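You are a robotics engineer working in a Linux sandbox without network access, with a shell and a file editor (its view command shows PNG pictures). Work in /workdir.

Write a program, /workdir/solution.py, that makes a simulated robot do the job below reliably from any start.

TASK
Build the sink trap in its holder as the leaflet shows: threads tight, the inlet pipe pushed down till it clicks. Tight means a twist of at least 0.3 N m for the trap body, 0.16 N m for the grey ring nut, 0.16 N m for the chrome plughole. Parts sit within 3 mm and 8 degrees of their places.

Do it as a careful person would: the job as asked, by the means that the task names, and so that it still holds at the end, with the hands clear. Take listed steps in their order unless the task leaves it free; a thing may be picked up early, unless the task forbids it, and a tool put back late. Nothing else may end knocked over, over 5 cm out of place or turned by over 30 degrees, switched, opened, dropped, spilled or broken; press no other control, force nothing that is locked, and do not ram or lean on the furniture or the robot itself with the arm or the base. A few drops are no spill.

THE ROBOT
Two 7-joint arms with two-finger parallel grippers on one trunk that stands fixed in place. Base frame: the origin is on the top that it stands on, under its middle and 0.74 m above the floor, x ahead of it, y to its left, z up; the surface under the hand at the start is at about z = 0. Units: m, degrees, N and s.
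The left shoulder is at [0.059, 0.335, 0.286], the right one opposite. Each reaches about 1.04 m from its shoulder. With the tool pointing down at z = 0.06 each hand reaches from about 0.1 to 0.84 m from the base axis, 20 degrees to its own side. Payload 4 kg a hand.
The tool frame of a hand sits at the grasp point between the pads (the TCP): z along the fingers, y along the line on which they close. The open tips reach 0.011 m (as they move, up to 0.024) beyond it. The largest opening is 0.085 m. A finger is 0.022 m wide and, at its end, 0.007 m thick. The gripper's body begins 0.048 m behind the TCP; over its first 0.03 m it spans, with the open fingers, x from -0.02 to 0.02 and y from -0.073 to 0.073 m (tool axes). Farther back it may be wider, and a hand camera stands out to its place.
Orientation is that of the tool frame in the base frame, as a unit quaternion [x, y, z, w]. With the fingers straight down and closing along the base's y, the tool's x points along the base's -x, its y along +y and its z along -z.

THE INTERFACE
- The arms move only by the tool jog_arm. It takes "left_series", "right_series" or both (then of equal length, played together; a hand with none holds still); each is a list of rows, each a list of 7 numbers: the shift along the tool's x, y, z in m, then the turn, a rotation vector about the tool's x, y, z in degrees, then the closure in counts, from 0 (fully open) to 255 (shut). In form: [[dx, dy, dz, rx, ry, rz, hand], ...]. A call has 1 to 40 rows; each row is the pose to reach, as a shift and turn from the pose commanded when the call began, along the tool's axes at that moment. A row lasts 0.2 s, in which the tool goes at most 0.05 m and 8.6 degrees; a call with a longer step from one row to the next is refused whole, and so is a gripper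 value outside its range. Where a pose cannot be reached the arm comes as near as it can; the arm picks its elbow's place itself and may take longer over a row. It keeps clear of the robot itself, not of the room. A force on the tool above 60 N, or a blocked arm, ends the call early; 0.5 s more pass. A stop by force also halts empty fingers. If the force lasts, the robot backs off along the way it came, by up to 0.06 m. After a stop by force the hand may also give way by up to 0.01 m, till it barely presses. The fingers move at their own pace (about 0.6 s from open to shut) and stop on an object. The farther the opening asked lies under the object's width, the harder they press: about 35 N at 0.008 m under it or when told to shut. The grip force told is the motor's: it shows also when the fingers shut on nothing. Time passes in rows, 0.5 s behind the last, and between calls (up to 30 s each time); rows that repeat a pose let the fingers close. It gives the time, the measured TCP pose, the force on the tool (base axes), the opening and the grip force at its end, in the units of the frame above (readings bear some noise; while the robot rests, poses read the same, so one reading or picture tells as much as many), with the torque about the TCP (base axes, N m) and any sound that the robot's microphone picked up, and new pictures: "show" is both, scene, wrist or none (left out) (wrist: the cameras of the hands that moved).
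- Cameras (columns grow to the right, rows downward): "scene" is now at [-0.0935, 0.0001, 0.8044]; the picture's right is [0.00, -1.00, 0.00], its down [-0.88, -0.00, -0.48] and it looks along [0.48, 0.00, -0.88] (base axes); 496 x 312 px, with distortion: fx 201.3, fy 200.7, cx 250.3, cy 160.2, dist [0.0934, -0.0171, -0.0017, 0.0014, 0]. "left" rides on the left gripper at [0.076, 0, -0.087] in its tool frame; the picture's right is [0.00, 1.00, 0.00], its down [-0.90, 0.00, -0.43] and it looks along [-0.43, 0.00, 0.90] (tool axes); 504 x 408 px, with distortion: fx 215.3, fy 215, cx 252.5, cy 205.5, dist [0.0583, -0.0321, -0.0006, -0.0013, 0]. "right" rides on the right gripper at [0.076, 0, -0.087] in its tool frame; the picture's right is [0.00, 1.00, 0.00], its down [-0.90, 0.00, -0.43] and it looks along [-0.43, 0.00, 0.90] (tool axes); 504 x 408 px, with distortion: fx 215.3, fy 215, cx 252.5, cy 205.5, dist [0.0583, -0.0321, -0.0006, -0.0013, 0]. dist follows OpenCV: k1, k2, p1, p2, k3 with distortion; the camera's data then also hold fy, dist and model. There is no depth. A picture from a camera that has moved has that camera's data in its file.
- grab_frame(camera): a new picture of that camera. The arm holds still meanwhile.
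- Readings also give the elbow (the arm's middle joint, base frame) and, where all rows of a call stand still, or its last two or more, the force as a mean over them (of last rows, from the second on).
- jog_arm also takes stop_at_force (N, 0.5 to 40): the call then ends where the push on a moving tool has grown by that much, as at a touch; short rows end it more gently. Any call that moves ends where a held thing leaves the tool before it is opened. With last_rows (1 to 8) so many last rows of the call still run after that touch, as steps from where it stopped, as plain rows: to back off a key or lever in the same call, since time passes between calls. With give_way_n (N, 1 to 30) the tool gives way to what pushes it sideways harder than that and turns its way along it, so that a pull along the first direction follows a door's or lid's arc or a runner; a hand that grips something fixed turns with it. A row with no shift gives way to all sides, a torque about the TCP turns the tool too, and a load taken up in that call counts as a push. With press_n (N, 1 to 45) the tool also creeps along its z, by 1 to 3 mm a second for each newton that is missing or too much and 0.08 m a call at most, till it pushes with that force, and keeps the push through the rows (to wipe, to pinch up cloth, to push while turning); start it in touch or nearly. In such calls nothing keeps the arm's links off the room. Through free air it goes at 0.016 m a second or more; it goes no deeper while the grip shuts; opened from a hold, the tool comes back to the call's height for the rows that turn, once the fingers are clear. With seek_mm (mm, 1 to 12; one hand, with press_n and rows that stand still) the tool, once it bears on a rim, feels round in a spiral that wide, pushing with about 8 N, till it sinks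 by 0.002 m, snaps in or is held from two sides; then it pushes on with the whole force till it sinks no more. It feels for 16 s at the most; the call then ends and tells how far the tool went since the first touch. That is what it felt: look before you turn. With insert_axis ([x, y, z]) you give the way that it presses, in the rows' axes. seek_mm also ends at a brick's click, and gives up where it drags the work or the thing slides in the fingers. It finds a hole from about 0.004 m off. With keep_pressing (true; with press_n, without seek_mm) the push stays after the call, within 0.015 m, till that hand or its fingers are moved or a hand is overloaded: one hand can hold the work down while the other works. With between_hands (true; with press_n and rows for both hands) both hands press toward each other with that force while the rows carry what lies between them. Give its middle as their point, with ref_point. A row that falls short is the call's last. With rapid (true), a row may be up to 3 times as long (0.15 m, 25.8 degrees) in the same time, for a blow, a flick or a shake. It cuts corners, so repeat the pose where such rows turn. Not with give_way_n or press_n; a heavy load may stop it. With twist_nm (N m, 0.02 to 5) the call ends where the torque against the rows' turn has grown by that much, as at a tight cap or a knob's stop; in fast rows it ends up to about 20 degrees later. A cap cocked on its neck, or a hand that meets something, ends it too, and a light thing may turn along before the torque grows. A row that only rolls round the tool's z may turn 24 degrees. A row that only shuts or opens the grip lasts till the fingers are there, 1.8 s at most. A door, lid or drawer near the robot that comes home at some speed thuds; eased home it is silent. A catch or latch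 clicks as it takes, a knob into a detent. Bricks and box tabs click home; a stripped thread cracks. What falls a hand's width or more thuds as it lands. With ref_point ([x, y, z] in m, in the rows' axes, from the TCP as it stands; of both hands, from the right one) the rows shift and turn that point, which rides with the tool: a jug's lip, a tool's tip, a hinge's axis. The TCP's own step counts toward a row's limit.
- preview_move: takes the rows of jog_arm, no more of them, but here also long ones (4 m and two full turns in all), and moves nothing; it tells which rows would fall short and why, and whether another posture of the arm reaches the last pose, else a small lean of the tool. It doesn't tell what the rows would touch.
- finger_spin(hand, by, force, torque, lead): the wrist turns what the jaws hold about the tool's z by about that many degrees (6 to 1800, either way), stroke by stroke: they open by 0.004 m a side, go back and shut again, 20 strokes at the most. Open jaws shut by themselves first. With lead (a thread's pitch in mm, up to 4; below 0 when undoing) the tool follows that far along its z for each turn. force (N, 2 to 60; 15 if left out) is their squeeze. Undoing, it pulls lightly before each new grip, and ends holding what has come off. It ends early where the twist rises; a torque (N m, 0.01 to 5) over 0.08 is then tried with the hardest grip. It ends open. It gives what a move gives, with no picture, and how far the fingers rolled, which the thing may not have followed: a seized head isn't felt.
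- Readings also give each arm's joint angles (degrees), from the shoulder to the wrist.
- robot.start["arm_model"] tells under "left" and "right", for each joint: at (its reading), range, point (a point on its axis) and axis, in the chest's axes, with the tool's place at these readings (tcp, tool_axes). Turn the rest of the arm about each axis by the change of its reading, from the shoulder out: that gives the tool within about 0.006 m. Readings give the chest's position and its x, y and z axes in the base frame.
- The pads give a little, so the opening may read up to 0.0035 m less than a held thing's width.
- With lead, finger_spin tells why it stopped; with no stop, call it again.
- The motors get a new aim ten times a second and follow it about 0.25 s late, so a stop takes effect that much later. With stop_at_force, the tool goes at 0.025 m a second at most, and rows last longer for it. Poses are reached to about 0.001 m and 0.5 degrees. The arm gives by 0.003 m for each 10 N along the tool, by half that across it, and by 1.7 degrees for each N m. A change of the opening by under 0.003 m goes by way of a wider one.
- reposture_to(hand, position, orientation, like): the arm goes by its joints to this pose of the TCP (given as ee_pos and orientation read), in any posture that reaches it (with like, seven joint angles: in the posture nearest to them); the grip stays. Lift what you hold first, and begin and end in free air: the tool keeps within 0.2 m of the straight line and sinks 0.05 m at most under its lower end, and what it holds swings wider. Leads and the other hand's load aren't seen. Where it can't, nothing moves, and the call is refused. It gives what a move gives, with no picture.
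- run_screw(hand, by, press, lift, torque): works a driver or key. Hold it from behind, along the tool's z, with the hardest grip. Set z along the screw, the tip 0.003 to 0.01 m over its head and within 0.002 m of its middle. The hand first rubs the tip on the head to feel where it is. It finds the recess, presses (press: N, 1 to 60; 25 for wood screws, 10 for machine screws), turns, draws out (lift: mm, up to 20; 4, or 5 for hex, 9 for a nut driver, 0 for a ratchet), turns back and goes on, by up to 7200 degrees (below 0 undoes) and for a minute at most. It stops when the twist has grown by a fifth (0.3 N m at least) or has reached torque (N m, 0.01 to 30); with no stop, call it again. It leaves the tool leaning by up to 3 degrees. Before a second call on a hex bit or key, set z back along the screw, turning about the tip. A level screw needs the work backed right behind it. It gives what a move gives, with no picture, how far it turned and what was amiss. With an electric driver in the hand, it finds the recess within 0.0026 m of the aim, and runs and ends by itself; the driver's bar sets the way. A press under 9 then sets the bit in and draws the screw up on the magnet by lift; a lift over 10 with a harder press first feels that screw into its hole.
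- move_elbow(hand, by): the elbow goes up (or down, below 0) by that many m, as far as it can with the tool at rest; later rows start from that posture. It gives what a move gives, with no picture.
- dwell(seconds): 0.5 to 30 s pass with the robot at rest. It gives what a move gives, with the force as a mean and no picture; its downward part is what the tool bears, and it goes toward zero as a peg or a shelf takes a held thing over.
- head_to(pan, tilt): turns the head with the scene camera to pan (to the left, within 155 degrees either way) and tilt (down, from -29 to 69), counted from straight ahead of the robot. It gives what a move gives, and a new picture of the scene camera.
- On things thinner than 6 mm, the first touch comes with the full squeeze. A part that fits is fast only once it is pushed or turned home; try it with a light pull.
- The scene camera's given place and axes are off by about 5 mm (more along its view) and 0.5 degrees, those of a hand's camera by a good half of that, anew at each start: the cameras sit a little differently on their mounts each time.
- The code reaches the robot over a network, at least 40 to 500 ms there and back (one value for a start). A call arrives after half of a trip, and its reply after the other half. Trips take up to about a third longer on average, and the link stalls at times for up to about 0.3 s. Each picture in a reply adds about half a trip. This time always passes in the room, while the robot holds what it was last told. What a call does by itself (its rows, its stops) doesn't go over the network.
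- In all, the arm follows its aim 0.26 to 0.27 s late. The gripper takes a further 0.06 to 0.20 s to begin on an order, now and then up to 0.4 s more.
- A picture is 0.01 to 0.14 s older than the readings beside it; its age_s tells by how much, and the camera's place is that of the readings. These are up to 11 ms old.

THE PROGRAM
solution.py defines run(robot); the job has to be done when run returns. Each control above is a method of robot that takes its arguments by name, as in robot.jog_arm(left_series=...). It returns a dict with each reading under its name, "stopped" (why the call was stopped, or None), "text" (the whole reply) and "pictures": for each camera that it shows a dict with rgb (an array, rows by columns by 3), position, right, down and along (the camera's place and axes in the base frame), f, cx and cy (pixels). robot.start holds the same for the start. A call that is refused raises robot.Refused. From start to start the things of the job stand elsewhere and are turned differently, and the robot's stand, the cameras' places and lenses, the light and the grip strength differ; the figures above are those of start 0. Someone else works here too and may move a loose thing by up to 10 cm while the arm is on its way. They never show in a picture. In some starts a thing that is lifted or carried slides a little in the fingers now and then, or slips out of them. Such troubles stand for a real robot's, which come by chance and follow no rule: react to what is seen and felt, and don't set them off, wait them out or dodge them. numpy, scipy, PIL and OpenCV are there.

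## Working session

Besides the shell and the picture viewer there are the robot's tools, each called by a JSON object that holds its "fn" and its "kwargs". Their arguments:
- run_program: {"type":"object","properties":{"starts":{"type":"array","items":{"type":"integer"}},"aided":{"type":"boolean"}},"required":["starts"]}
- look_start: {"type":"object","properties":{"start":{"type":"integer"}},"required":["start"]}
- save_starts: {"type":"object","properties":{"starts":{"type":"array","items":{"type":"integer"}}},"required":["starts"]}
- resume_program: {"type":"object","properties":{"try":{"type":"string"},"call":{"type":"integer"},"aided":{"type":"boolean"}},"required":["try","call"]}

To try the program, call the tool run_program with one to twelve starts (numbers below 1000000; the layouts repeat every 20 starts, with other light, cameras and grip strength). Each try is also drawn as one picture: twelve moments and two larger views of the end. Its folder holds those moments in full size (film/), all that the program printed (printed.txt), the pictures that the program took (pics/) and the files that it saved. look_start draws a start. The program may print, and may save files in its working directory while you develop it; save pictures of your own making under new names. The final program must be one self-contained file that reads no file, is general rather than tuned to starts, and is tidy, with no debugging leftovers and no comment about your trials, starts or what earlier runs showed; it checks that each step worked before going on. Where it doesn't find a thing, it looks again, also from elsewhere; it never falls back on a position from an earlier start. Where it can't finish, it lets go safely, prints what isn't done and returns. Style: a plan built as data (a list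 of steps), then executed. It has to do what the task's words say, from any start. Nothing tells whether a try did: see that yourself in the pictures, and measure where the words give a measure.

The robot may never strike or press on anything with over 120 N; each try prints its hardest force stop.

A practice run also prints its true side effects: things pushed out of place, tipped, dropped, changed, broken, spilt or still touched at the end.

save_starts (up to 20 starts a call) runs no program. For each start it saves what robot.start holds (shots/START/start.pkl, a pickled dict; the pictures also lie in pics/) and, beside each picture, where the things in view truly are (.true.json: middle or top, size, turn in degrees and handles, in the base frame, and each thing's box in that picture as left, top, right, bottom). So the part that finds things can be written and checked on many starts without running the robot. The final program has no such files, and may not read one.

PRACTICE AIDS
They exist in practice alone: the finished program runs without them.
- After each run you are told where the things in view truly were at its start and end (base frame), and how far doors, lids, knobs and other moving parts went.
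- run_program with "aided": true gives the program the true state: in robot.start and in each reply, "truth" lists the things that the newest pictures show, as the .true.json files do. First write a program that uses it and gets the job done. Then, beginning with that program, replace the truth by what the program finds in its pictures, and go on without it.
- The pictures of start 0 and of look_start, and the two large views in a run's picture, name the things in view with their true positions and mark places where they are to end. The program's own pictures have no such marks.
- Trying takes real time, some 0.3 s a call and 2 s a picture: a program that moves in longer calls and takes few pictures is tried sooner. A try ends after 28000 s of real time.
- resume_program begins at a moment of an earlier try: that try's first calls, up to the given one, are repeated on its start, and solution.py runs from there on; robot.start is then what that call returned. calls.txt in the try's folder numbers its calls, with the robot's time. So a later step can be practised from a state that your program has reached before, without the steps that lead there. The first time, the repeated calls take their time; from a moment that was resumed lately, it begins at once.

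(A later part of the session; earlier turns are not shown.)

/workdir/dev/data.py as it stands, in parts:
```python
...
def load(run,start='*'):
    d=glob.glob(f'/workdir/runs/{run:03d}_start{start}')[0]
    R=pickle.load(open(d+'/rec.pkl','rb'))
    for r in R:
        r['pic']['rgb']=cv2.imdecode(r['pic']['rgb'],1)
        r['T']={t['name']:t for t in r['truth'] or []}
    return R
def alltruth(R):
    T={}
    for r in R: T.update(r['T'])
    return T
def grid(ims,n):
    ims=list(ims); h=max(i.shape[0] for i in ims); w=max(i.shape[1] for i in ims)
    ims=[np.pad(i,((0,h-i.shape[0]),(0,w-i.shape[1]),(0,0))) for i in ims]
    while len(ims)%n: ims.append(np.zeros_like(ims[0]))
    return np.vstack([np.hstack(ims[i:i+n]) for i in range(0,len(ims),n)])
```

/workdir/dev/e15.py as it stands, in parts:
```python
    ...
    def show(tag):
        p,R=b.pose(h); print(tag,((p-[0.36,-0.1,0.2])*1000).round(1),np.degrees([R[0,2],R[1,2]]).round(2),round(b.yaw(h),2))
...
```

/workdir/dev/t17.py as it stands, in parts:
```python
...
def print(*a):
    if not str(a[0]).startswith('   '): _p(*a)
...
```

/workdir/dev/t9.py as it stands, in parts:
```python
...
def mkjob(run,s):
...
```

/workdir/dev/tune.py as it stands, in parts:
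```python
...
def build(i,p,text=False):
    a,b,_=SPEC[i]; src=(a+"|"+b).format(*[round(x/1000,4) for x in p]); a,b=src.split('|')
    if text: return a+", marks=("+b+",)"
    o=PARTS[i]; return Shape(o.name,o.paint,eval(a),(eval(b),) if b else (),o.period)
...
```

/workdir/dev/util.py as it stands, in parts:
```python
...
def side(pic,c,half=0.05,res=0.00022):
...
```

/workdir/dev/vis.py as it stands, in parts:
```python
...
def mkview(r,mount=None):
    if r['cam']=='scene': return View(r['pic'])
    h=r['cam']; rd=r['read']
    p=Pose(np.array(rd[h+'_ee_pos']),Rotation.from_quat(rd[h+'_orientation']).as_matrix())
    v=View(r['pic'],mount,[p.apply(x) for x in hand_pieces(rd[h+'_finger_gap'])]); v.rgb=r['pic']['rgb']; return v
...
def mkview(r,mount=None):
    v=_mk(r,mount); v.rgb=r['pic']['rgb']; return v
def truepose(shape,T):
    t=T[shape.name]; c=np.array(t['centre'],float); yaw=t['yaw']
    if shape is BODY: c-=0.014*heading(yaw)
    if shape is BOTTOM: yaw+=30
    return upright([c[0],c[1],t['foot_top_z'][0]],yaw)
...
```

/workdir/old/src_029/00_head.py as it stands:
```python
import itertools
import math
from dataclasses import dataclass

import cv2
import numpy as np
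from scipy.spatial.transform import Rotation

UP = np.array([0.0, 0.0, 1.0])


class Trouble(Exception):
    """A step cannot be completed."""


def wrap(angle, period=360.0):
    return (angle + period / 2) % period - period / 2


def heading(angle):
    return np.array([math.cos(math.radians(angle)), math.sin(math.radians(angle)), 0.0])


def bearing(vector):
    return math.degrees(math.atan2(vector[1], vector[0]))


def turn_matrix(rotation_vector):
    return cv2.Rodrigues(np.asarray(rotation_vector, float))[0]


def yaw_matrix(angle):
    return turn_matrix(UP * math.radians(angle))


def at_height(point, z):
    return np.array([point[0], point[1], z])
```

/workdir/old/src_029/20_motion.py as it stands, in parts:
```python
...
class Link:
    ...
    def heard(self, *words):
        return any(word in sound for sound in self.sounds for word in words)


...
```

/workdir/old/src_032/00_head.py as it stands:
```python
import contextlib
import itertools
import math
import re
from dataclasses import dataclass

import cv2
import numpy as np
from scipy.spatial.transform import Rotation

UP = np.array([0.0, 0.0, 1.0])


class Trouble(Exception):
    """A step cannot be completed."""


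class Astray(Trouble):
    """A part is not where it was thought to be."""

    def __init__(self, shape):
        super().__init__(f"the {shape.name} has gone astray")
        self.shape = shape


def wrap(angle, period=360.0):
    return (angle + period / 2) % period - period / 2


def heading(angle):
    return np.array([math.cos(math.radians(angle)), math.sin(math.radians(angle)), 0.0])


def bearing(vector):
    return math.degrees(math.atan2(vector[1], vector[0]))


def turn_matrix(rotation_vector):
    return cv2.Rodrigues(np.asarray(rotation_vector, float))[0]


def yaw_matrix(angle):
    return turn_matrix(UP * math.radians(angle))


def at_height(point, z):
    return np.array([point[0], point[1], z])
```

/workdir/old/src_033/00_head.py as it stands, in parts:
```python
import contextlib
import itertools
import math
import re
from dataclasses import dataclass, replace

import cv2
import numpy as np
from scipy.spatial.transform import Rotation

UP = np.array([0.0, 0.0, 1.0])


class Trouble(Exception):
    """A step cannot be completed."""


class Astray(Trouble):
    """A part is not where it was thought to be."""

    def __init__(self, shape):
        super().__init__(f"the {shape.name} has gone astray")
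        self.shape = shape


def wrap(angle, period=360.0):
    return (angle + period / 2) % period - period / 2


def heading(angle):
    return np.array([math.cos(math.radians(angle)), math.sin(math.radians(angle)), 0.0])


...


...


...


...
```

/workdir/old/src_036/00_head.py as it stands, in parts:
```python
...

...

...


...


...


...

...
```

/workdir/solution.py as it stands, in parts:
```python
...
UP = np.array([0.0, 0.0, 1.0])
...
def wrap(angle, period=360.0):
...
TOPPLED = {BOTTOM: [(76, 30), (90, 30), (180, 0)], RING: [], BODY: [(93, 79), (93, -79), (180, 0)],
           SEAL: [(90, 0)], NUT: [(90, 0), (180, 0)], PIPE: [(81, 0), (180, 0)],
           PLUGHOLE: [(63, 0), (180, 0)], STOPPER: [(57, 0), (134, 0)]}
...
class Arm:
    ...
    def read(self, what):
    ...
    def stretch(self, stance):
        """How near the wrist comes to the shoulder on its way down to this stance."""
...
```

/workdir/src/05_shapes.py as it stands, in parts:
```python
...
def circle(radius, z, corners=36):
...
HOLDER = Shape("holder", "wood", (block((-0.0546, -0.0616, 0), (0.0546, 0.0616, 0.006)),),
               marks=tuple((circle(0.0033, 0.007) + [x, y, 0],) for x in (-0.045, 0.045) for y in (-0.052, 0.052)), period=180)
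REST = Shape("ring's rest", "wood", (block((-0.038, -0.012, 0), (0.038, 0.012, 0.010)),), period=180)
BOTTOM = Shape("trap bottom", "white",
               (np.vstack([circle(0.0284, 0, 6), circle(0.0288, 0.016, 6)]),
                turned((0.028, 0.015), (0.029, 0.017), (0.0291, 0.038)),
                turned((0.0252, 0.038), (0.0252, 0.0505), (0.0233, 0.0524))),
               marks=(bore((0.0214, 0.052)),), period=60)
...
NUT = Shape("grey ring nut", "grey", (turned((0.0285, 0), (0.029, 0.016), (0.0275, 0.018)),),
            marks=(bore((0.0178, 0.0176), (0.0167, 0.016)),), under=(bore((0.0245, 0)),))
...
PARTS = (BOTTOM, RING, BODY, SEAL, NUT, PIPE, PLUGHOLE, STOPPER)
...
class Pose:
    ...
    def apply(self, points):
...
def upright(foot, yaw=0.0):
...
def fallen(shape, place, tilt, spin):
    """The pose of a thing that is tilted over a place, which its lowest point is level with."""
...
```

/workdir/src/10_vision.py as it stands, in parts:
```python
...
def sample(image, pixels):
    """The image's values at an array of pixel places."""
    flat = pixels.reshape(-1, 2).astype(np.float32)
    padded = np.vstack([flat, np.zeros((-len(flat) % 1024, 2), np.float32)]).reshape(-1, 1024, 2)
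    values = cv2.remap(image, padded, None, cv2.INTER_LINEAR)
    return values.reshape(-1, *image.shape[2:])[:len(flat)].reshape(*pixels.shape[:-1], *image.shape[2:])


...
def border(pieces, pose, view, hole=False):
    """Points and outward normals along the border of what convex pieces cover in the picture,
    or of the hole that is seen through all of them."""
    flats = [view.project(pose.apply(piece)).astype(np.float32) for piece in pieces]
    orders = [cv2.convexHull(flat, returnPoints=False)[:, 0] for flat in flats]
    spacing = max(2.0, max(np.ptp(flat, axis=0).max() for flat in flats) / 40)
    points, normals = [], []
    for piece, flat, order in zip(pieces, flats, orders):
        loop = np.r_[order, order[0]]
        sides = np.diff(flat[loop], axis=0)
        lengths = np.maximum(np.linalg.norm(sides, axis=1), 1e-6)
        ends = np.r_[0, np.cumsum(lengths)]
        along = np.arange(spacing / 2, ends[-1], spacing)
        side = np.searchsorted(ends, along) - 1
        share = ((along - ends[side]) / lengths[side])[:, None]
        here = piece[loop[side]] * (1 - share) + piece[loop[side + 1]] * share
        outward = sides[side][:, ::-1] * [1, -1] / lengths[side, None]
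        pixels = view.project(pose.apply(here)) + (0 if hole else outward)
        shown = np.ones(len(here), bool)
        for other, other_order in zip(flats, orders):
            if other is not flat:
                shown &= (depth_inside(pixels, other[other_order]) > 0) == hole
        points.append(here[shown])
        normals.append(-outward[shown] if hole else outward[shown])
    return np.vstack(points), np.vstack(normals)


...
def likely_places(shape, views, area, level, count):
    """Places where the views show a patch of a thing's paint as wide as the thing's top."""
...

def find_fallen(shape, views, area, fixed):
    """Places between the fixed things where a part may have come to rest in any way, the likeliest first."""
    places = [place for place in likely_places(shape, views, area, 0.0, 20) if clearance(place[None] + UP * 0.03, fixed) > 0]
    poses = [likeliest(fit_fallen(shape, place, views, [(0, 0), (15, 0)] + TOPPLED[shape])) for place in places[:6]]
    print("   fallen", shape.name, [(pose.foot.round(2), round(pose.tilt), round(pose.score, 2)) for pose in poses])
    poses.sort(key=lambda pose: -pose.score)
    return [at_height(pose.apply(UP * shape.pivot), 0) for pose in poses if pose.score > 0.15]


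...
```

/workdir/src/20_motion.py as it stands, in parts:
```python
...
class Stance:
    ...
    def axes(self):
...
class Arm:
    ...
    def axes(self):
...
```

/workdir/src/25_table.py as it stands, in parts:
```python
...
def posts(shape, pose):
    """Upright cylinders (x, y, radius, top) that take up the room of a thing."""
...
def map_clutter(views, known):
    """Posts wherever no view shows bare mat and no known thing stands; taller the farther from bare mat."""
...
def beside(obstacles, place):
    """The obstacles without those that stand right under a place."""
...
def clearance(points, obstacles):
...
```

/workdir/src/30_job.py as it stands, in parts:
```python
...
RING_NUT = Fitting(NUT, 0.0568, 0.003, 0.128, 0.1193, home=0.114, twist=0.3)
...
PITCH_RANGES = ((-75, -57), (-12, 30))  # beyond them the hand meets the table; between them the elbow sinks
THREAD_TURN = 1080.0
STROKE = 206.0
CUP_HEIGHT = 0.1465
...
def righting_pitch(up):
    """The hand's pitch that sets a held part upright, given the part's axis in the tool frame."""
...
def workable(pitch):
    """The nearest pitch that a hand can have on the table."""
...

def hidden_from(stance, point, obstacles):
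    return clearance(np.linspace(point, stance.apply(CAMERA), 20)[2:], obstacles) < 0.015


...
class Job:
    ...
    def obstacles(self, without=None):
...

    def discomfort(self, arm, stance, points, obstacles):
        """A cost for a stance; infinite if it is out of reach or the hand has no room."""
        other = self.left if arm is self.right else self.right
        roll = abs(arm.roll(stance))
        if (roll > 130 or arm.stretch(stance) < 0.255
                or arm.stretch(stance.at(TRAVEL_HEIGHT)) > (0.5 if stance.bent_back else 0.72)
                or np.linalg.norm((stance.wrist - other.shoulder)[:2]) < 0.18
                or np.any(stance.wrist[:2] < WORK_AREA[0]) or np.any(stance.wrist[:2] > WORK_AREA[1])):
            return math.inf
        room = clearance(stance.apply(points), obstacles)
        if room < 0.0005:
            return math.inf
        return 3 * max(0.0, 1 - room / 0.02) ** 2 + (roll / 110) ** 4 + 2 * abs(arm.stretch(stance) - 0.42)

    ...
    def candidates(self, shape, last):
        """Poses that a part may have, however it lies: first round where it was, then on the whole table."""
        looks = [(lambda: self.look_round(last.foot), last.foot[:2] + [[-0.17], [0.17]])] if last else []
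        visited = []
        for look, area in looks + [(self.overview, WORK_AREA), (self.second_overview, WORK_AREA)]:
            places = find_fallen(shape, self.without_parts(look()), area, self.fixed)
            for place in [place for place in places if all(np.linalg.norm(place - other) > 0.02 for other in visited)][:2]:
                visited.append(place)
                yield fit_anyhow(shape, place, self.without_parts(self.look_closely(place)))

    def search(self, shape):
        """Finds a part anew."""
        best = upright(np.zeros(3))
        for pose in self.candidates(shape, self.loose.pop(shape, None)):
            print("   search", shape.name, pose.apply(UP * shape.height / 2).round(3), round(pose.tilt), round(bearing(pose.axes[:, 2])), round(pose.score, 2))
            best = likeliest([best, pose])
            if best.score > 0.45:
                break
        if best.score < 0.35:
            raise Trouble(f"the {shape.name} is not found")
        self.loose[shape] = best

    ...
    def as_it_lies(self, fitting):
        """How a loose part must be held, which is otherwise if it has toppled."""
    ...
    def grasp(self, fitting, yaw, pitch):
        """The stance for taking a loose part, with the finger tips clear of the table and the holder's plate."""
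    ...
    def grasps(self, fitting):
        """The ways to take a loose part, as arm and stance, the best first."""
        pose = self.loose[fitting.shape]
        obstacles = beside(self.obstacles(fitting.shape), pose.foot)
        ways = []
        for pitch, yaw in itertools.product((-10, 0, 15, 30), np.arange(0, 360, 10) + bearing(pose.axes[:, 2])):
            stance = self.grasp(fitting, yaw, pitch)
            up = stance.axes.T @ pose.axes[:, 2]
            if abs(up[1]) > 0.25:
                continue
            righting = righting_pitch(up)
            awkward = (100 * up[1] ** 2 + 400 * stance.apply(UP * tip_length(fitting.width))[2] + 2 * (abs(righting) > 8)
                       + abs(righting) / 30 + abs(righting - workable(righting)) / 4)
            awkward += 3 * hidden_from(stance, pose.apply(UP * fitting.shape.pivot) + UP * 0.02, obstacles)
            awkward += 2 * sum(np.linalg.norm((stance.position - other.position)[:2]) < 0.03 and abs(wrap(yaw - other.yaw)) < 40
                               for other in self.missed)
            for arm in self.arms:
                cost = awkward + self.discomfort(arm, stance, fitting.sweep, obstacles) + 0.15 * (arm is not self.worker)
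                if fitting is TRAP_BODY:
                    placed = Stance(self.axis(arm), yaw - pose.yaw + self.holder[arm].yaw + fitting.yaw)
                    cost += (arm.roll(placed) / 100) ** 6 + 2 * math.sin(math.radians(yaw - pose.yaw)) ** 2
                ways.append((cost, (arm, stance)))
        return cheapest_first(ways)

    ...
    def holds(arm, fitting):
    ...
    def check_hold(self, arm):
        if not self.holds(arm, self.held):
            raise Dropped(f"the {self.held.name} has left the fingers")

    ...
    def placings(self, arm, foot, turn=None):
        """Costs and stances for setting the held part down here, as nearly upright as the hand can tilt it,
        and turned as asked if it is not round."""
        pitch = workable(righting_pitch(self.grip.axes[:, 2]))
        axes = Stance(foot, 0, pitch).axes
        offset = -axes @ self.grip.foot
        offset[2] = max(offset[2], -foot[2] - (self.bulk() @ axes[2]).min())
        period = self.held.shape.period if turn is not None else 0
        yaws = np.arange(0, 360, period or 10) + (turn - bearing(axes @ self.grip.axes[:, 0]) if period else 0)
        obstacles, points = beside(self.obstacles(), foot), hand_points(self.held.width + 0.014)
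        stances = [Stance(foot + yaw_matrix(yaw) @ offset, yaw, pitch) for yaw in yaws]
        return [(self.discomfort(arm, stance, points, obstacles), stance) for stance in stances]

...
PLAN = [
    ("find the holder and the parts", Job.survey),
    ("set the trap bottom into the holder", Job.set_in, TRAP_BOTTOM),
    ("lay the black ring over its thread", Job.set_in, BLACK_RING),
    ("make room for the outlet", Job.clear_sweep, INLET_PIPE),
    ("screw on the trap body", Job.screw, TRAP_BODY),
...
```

```bash
cd /workdir && cat dev/zoom.py dev/vis.py dev/data.py | head -90; cat > dev/t19.py <<'E'
import sys,time; sys.path.insert(0,'/workdir/dev')
from t9 import *
ims=[]
for run,s in ((36,23),(36,30)):
    R=load(run,s); m={r['cam']:r['mount'] for r in R[:19]}
    vs=[mkview(r,m[r['cam']]) for r in R[:18]]; T=alltruth(R[:6])
    h=R[19]['holder']['left']; t=T['seal rest']
    known=np.vstack([posts(HOLDER,upright(*h)),posts(REST,upright([*t['centre'][:2],0],t['yaw']))]+[posts(sh,truepose(sh,T)) for sh in PARTS])
    P=map_clutter(vs,known)
    im=np.zeros((115,156),np.uint8)
    for x,y,r,top in P: im[int(round((0.70-x)/.008)),int(round((0.58-y)/.008))]=30+top/0.27*225
    im=cv2.applyColorMap(cv2.resize(im,None,fx=4,fy=4,interpolation=cv2.INTER_NEAREST),cv2.COLORMAP_TURBO)
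    for x,y,r,top in known: cv2.circle(im,(int((0.58-y)/.008*4),int((0.70-x)/.008*4)),int(r/.008*4),(255,255,255),1)
    cv2.circle(im,(int((0.58+0.309)/.008*4),int((0.70-0.501)/.008*4)),14,(0,0,255),1)
    ims.append(im)
    if s==23:
        job=mkjob(run,s); job.fixed=np.vstack([known[:15],P])
        job.loose[NUT]=fallen(NUT,np.array([0.501,-0.309,0]),180,0)
        job.loose[BOTTOM]=upright([0.335,-0.291,0])
        g=job.as_it_lies(RING_NUT); print(len(job.grasps(g)), job.grasps(g)[:2])
        for pitch in (-10,0,15,30):
            st=job.grasp(g,120,pitch); print(st, clearance(st.apply(g.sweep),beside(job.obstacles(NUT),job.loose[NUT].foot)), st.axes.T@job.loose[NUT].axes[:,2])
cv2.imwrite('pics/show.png',grid(ims,2))
E
python3 dev/t19.py
```

```text
import sys; sys.path.insert(0,'/workdir/dev')
from vis import *
def shp(name): return next(s for s in PARTS if s.name==name)
def zoom(R,i,shape=None,half=75,scale=4,fit=True,overlay=True):
    r=R[i]; v=mkview(r,r['mount']); shape=shape or shp(r['part']); tp=truepose(shape,r['T'])
    p=refine(shape,tp,[v],ON_TABLE*[1,1,1,1,1,shape.period>0],(2,1.5,1,1)) if fit else tp
    print(i,r['tag'],shape.name,((p.foot-tp.foot)*1000).round(1),round(wrap(p.yaw-tp.yaw),1),round(p.score,2))
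    return draw(v,[(shape,p)] if overlay else [],tp.foot+UP*shape.height*0.5,half,scale)
if __name__=='__main__':
    R=load(int(sys.argv[1]),sys.argv[2]); idx=[int(x) for x in sys.argv[3:]]
    cv2.imwrite('/workdir/pics/show.png',grid([zoom(R,i,half=70,scale=4,overlay=o) for o in (False,True) for i in idx],len(idx)))
import sys; sys.path.insert(0,'/workdir/dev')
from data import *
import glob
for f in sorted(glob.glob('/workdir/src/*.py')): exec(compile(open(f).read(),f,'exec'),globals())
def mkview(r,mount=None):
    if r['cam']=='scene': return View(r['pic'])
    h=r['cam']; rd=r['read']
    p=Pose(np.array(rd[h+'_ee_pos']),Rotation.from_quat(rd[h+'_orientation']).as_matrix())
    v=View(r['pic'],mount,[p.apply(x) for x in hand_pieces(rd[h+'_finger_gap'])]); v.rgb=r['pic']['rgb']; return v
_mk=mkview
def mkview(r,mount=None):
    v=_mk(r,mount); v.rgb=r['pic']['rgb']; return v
def truepose(shape,T):
    t=T[shape.name]; c=np.array(t['centre'],float); yaw=t['yaw']
    if shape is BODY: c-=0.014*heading(yaw)
    if shape is BOTTOM: yaw+=30
    return upright([c[0],c[1],t['foot_top_z'][0]],yaw)
def draw(view,items,centre=None,half=70,scale=4):
    if centre is None: u,v=252,204; hx,hy=252,204
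    else: u,v=view.project(np.array(centre)[None])[0]; hx=hy=half
    M=np.array([[1/scale,0,u-hx],[0,1/scale,v-hy]])
    im=cv2.warpAffine(view.rgb[:,:,::-1].copy(),M,(int(2*hx*scale),int(2*hy*scale)),flags=cv2.INTER_CUBIC|cv2.WARP_INVERSE_MAP)
    for shape,pose in items:
        pts,n,inner=outline(shape,pose,view); px=view.project(pose.apply(pts)); ok=sample(view.clear,px)>0.5
        for p,o in zip((px-[u-hx,v-hy])*scale,ok):
            cv2.circle(im,(int(round(p[0])),int(round(p[1]))),1,(255,0,255) if o else (0,255,255),-1)
    return im
import pickle,glob,cv2,numpy as np
def load(run,start='*'):
    d=glob.glob(f'/workdir/runs/{run:03d}_start{start}')[0]
    R=pickle.load(open(d+'/rec.pkl','rb'))
    for r in R:
        r['pic']['rgb']=cv2.imdecode(r['pic']['rgb'],1)
        r['T']={t['name']:t for t in r['truth'] or []}
    return R
def alltruth(R):
    T={}
    for r in R: T.update(r['T'])
    return T
def grid(ims,n):
    ims=list(ims); h=max(i.shape[0] for i in ims); w=max(i.shape[1] for i in ims)
    ims=[np.pad(i,((0,h-i.shape[0]),(0,w-i.shape[1]),(0,0))) for i in ims]
    while len(ims)%n: ims.append(np.zeros_like(ims[0]))
    return np.vstack([np.hstack(ims[i:i+n]) for i in range(0,len(ims),n)])
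0 []
Stance(position=array([ 0.49997899, -0.30723156,  0.02216945]), yaw=120, pitch=-10) -0.00272385097087124 [-1.73648178e-01 -1.06057524e-16  9.84807753e-01]
Stance(position=array([ 0.501     , -0.309     ,  0.02075951]), yaw=120, pitch=0) -0.002521194963443988 [ 6.12323400e-17 -1.06057524e-16  1.00000000e+00]
Stance(position=array([ 0.50252179, -0.31163582,  0.02273323]), yaw=120, pitch=15) -0.002895080579502312 [ 2.58819045e-01 -1.06057524e-16  9.65925826e-01]
Stance(position=array([ 0.50393988, -0.31409202,  0.02341224]), yaw=120, pitch=30) -0.0021231457883721322 [ 5.00000000e-01 -1.06057524e-16  8.66025404e-01]
```

View /workdir/pics/show.png

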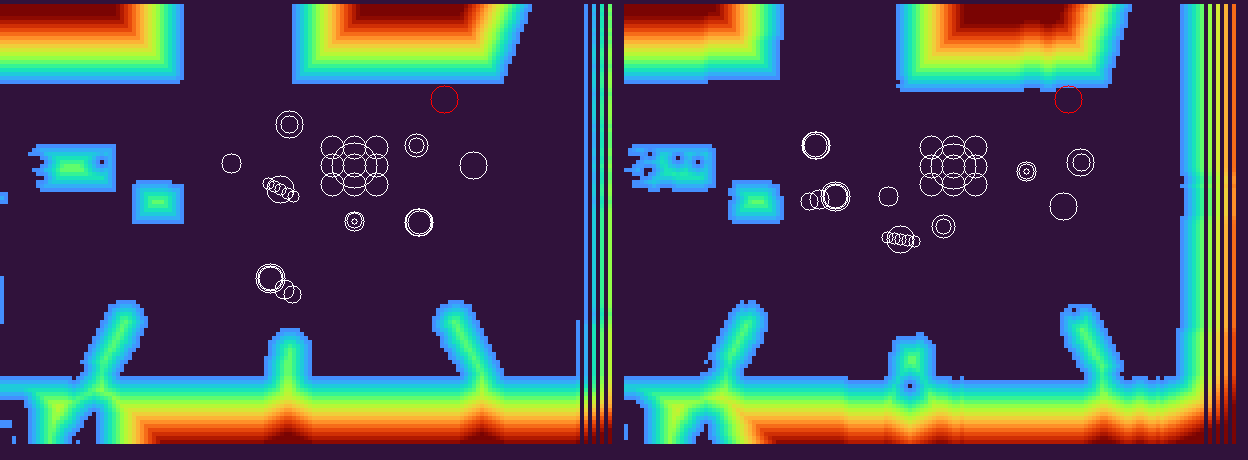

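```bash
cd /workdir && grep -h -A3 "left the tool" runs/034_*/log.txt | sed -E 's/ y[-0-9.]+ z.*T\[[^]]*\]//; s/J\[[^]]*\]//' | cut -c1-220 | head -20; grep -h "take/set_fingers" runs/034_*/log.txt | sed -E 's/.* g([0-9.]+\/[0-9.]+).*/\1/' | sort | tr '\n' ' '; python3 - <<'E'
import pickle
d=pickle.load(open('/workdir/shots/0/start.pkl','rb'))
for j in d['arm_model']['right']['joints'] if 'joints' in d['arm_model']['right'] else d['arm_model']['right']: print(j if isinstance(j,str) else j['range'])
E
```

```text
111 screw/set_in/offer/carry/glide l t210.9 p[0.4232, 0.0843, 0.0991] g0.0445/0.1  stopped in row 9 (left hand): the held thing left the tool; the commanded pose is now the measured one
##    dropped trap body
112 screw/set_in/release/set_fingers l t212.2 p[0.4231, 0.0848, 0.0986] g0.0682/0.1  
113 screw/set_in/pick/search/candidates/<lambda>/look_round/rise/move l t214.3 p[0.4242, 0.0838, 0.2999] g0.0682/0.1  
--
280 screw_into_pipe/set_in/offer/carry/glide l t654.6 p[0.3314, -0.1638, 0.1183] g0.0485/0.0  stopped in row 12 (left hand): the held thing left the tool; the commanded pose is now the measured one
##    dropped chrome plughole
281 screw_into_pipe/set_in/release/set_fingers l t656.1 p[0.3304, -0.163, 0.1159] g0.0725/0.1  
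282 screw_into_pipe/set_in/pick/search/candidates/<lambda>/look_round/rise/move l t658.5 p[0.3302, -0.1632, 0.3006] g0.0725/0.1  
--
167 set_in/offer/carry/glide r t398.6 p[0.2903, 0.0014, 0.135] g0.0304/0.1  stopped in row 21 (right hand): the held thing left the tool; the commanded pose is now the measured one
##    dropped red seal
168 set_in/release/set_fingers r t400.4 p[0.2895, 0.0008, 0.1339] g0.0545/0.1  
169 set_in/pick/search/candidates/<lambda>/look_round/rise/move r t402.5 p[0.2898, 0.0009, 0.299] g0.0545/0.0  
0.0135/36.0 0.0136/32.2 0.0136/40.5 0.0137/18.8 0.0137/19.3 0.0137/21.5 0.0138/21.3 0.0141/26.3 0.0142/19.2 0.0396/33.0 0.0397/33.1 0.0398/20.8 0.0398/21.4 0.0399/18.3 0.0399/19.0 0.0399/34.5 0.0401/21.1 0.0402/20.6 0.0402/35.9 0.0403/29.7 0.0481/29.1 0.0484/22.1 0.0486/17.6 0.0486/35.8 0.0489/20.2 0.0489/35.5 0.049/19.4 0.049/39.8 0.0491/35.8 0.053/19.3 0.0533/26.6 0.0536/21.0 0.0537/21.0 0.0538/37.0 0.0539/33.7 0.0541/28.7 0.0541/36.9 0.0542/18.9 0.0562/34.8 0.0563/33.7 0.0564/19.7 0.0564/32.5 0.0565/28.6 0.0566/19.1 0.0567/21.3 0.0568/18.4 0.0568/21.7 0.0568/28.6 0.0573/41.3 0.0576/19.5 0.0576/28.2 0.0576/35.7 0.0578/22.2 0.0578/33.7 0.058/18.4 0.0582/21.1 0.0582/32.0 0.0585/41.3 0.0587/42.5 0.0588/20.7 0.0588/22.8 0.0588/24.2 0.0588/37.9 0.0589/27.6 0.0592/17.9 0.0594/19.4 0.0594/34.9 0.0596/31.8 0.0596/34.7 0.0598/19.8 0.0599/21.3 at
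range
point
axis
slides
tcp
tool_axes
```

```bash
cd /workdir && python3 - <<'E'
import re,pickle
d=pickle.load(open('/workdir/shots/0/start.pkl','rb')); print(d['arm_model']['right']['range'])
def sub(f,a,b,n=1):
    s=open(f).read(); assert s.count(a)==n,(f,a,s.count(a)); open(f,'w').write(s.replace(a,b))
V='src/10_vision.py'; J='src/30_job.py'
sub(V,"side = np.searchsorted(ends, along) - 1","side = np.searchsorted(ends[:-1], along) - 1")
sub(V,"np.zeros((-len(flat) % 1024, 2), np.float32)","np.zeros((1024 - len(flat) % 1024, 2), np.float32)")
sub(V,'''def find_fallen(shape, views, area, fixed):
    """Places between the fixed things where a part may have come to rest in any way, the likeliest first."""
    places = [place for place in likely_places(shape, views, area, 0.0, 20) if clearance(place[None] + UP * 0.03, fixed) > 0]
''','''def find_fallen(shape, views, area, obstacles):
    """Places between the obstacles where a part may have come to rest in any way, the likeliest first."""
    places = [place for place in likely_places(shape, views, area, 0.0, 20)
              if clearance(place[None] + UP * 0.03, obstacles) > 0]
''')
sub(J,"area, self.fixed)","area, self.obstacles())")
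sub(J,"if best.score > 0.45:","if best.score > 0.55:")
sub(J,'''def hidden_from(''','''def setting_pitch(shape, up):
    """The hand's pitch for setting a held part down: upright if need be by a fall, or else first on its side."""
    pitch = righting_pitch(up)
    if workable(pitch) - pitch > 45:
        pitch += min((tilt for tilt, _ in TOPPLED[shape]), default=90)
    return workable(pitch)


def hidden_from(''')
sub(J,"pitch = workable(righting_pitch(self.grip.axes[:, 2]))","pitch = setting_pitch(self.held.shape, self.grip.axes[:, 2])")
sub(J,'''    def discomfort(self, arm, stance, points, obstacles):''','''    def discomfort(self, arm, stance, points, obstacles, roll_limit=EASY_ROLL):''')
sub(J,"if (roll > 130 or arm","if (roll > roll_limit or arm")
sub(J,"return 3 * max(0.0, 1 - room / 0.02) ** 2 + (roll / 110) ** 4 + 2 * abs(arm.stretch(stance) - 0.42)",
 "return (3 * max(0.0, 1 - room / 0.02) ** 2 + (roll / 110) ** 4 + 8 * (roll > EASY_ROLL)\n                + 2 * abs(arm.stretch(stance) - 0.42))")
sub(J,"self.discomfort(arm, stance, fitting.sweep, obstacles) + 0.15","self.discomfort(arm, stance, fitting.sweep, obstacles, 160) + 0.15")
sub(J,"THREAD_TURN = 1080.0\n","EASY_ROLL = 130.0  # beyond it the elbow swings out\nTHREAD_TURN = 1080.0\n")
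sub(J,'''        if not self.holds(arm, self.held):
            raise Dropped''','''        if arm.read("finger_force") < 3:
            raise Dropped''')
E
cat > build.sh <<'E'
#!/bin/bash
# build.sh [dev]
cd /workdir
if [ "$1" = dev ]; then cat src/*.py dev/wrap.py > solution.py; else cat src/*.py | grep -v 'print("   ' > solution.py; fi
python3 -m py_compile solution.py && wc -l solution.py
E
./build.sh && python3 dev/t19.py | head -1 | cut -c1-400; python3 dev/t9.py | cut -c1-200 | head -8; python3 -m pyflakes solution.py 2>&1 | head
```

```text
[[-175.0, 175.0], [-126.0, 126.0], [-175.0, 175.0], [2.0, 145.0], [-175.0, 175.0], [-117.0, 117.0], [-175.0, 175.0]]
1554 solution.py
10 [(<vis.Arm object at 0x7f8104c0e210>, Stance(position=array([ 0.49590798, -0.31193988,  0.02341224]), yaw=np.float64(30.0), pitch=30)), (<vis.Arm object at 0x7f8104c0e210>, Stance(position=array([ 0.49547484, -0.31101099,  0.02341224]), yaw=np.float64(20.0), pitch=30))]
p bottom 199 l r1 p0 0.9s | 29 l r14 p30 -> [ 0.43 -0.27  0.04] r-34 p-60 2.6s | 198 l r-40 p30 -> [ 0.4  -0.31  0.04] r-45 p-74 3.2s [3, 3]
ing ring 115 r r7 p0 1.0s | 42 l r42 p15 -> [ 0.43 -0.31  0.02] r-32 p-75 2.2s | 119 l r-56 p15 -> [ 0.43 -0.33  0.03] r-30 p-75 2.9s [3, 3]
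rap body 240 l r-39 p0 1.0s | 48 l r47 p30 -> [ 0.4  -0.29  0.07] r2 p-60 2.4s | 245 l r41 p30 -> [ 0.35 -0.32  0.05] r9 p-57 3.3s [3, 3]
red seal 199 l r-22 p0 1.2s | 32 l r28 p0 -> [ 0.43 -0.31  0.02] r-32 p-75 2.9s | 203 l r-56 p30 -> [ 0.35 -0.31  0.03] r26 p-60 3.3s [3, 3]
ring nut 213 l r1 p0 1.0s | 47 r r-42 p30 -> [ 0.45 -0.34  0.02] r-109 p-60 2.6s | 215 l r-60 p30 -> [ 0.43 -0.27  0.03] r-33 p-60 2.9s [3, 3]
let pipe 222 l r3 p0 0.9s | 38 r r-20 p30 -> [ 0.45 -0.34  0.07] r-93 p-60 2.9s | 223 r r39 p30 -> [ 0.45 -0.35  0.02] r-95 p-69 3.9s [3, 3]
plughole 187 r r24 p0 1.1s | 30 r r-26 p0 -> [ 0.45 -0.35  0.03] r-120 p-75 3.1s | 193 r r57 p30 -> [ 0.45 -0.34  0.03] r-120 p-75 3.9s [3, 3]
 stopper 133 l r40 p0 0.8s | 22 r r-28 p15 -> [ 0.43 -0.34  0.02] r-123 p-75 2.7s | 83 r r65 p30 -> [ 0.43 -0.35  0.02] r-122 p-75 2.7s [3, 3]
python3.13: No module named pyflakes
```

```bash
cd /workdir && python3 - <<'E'
s=open('src/00_head.py').read()
s='''"""Builds the sink trap in its holder, from the bottom up.

The hand cameras find the holder and the parts by fitting models of their outlines. Each part is
looked at again before it is taken, while it is held and after it is set in; one that was moved or
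has fallen is searched for and, if need be, stood up again. Threads are tightened by the measured
twist, and the inlet pipe's catch is heard. PLAN, at the end, lists the steps.
"""
'''+s
open('src/00_head.py','w').write(s)
E
./build.sh dev
```

```text
1623 solution.py
```

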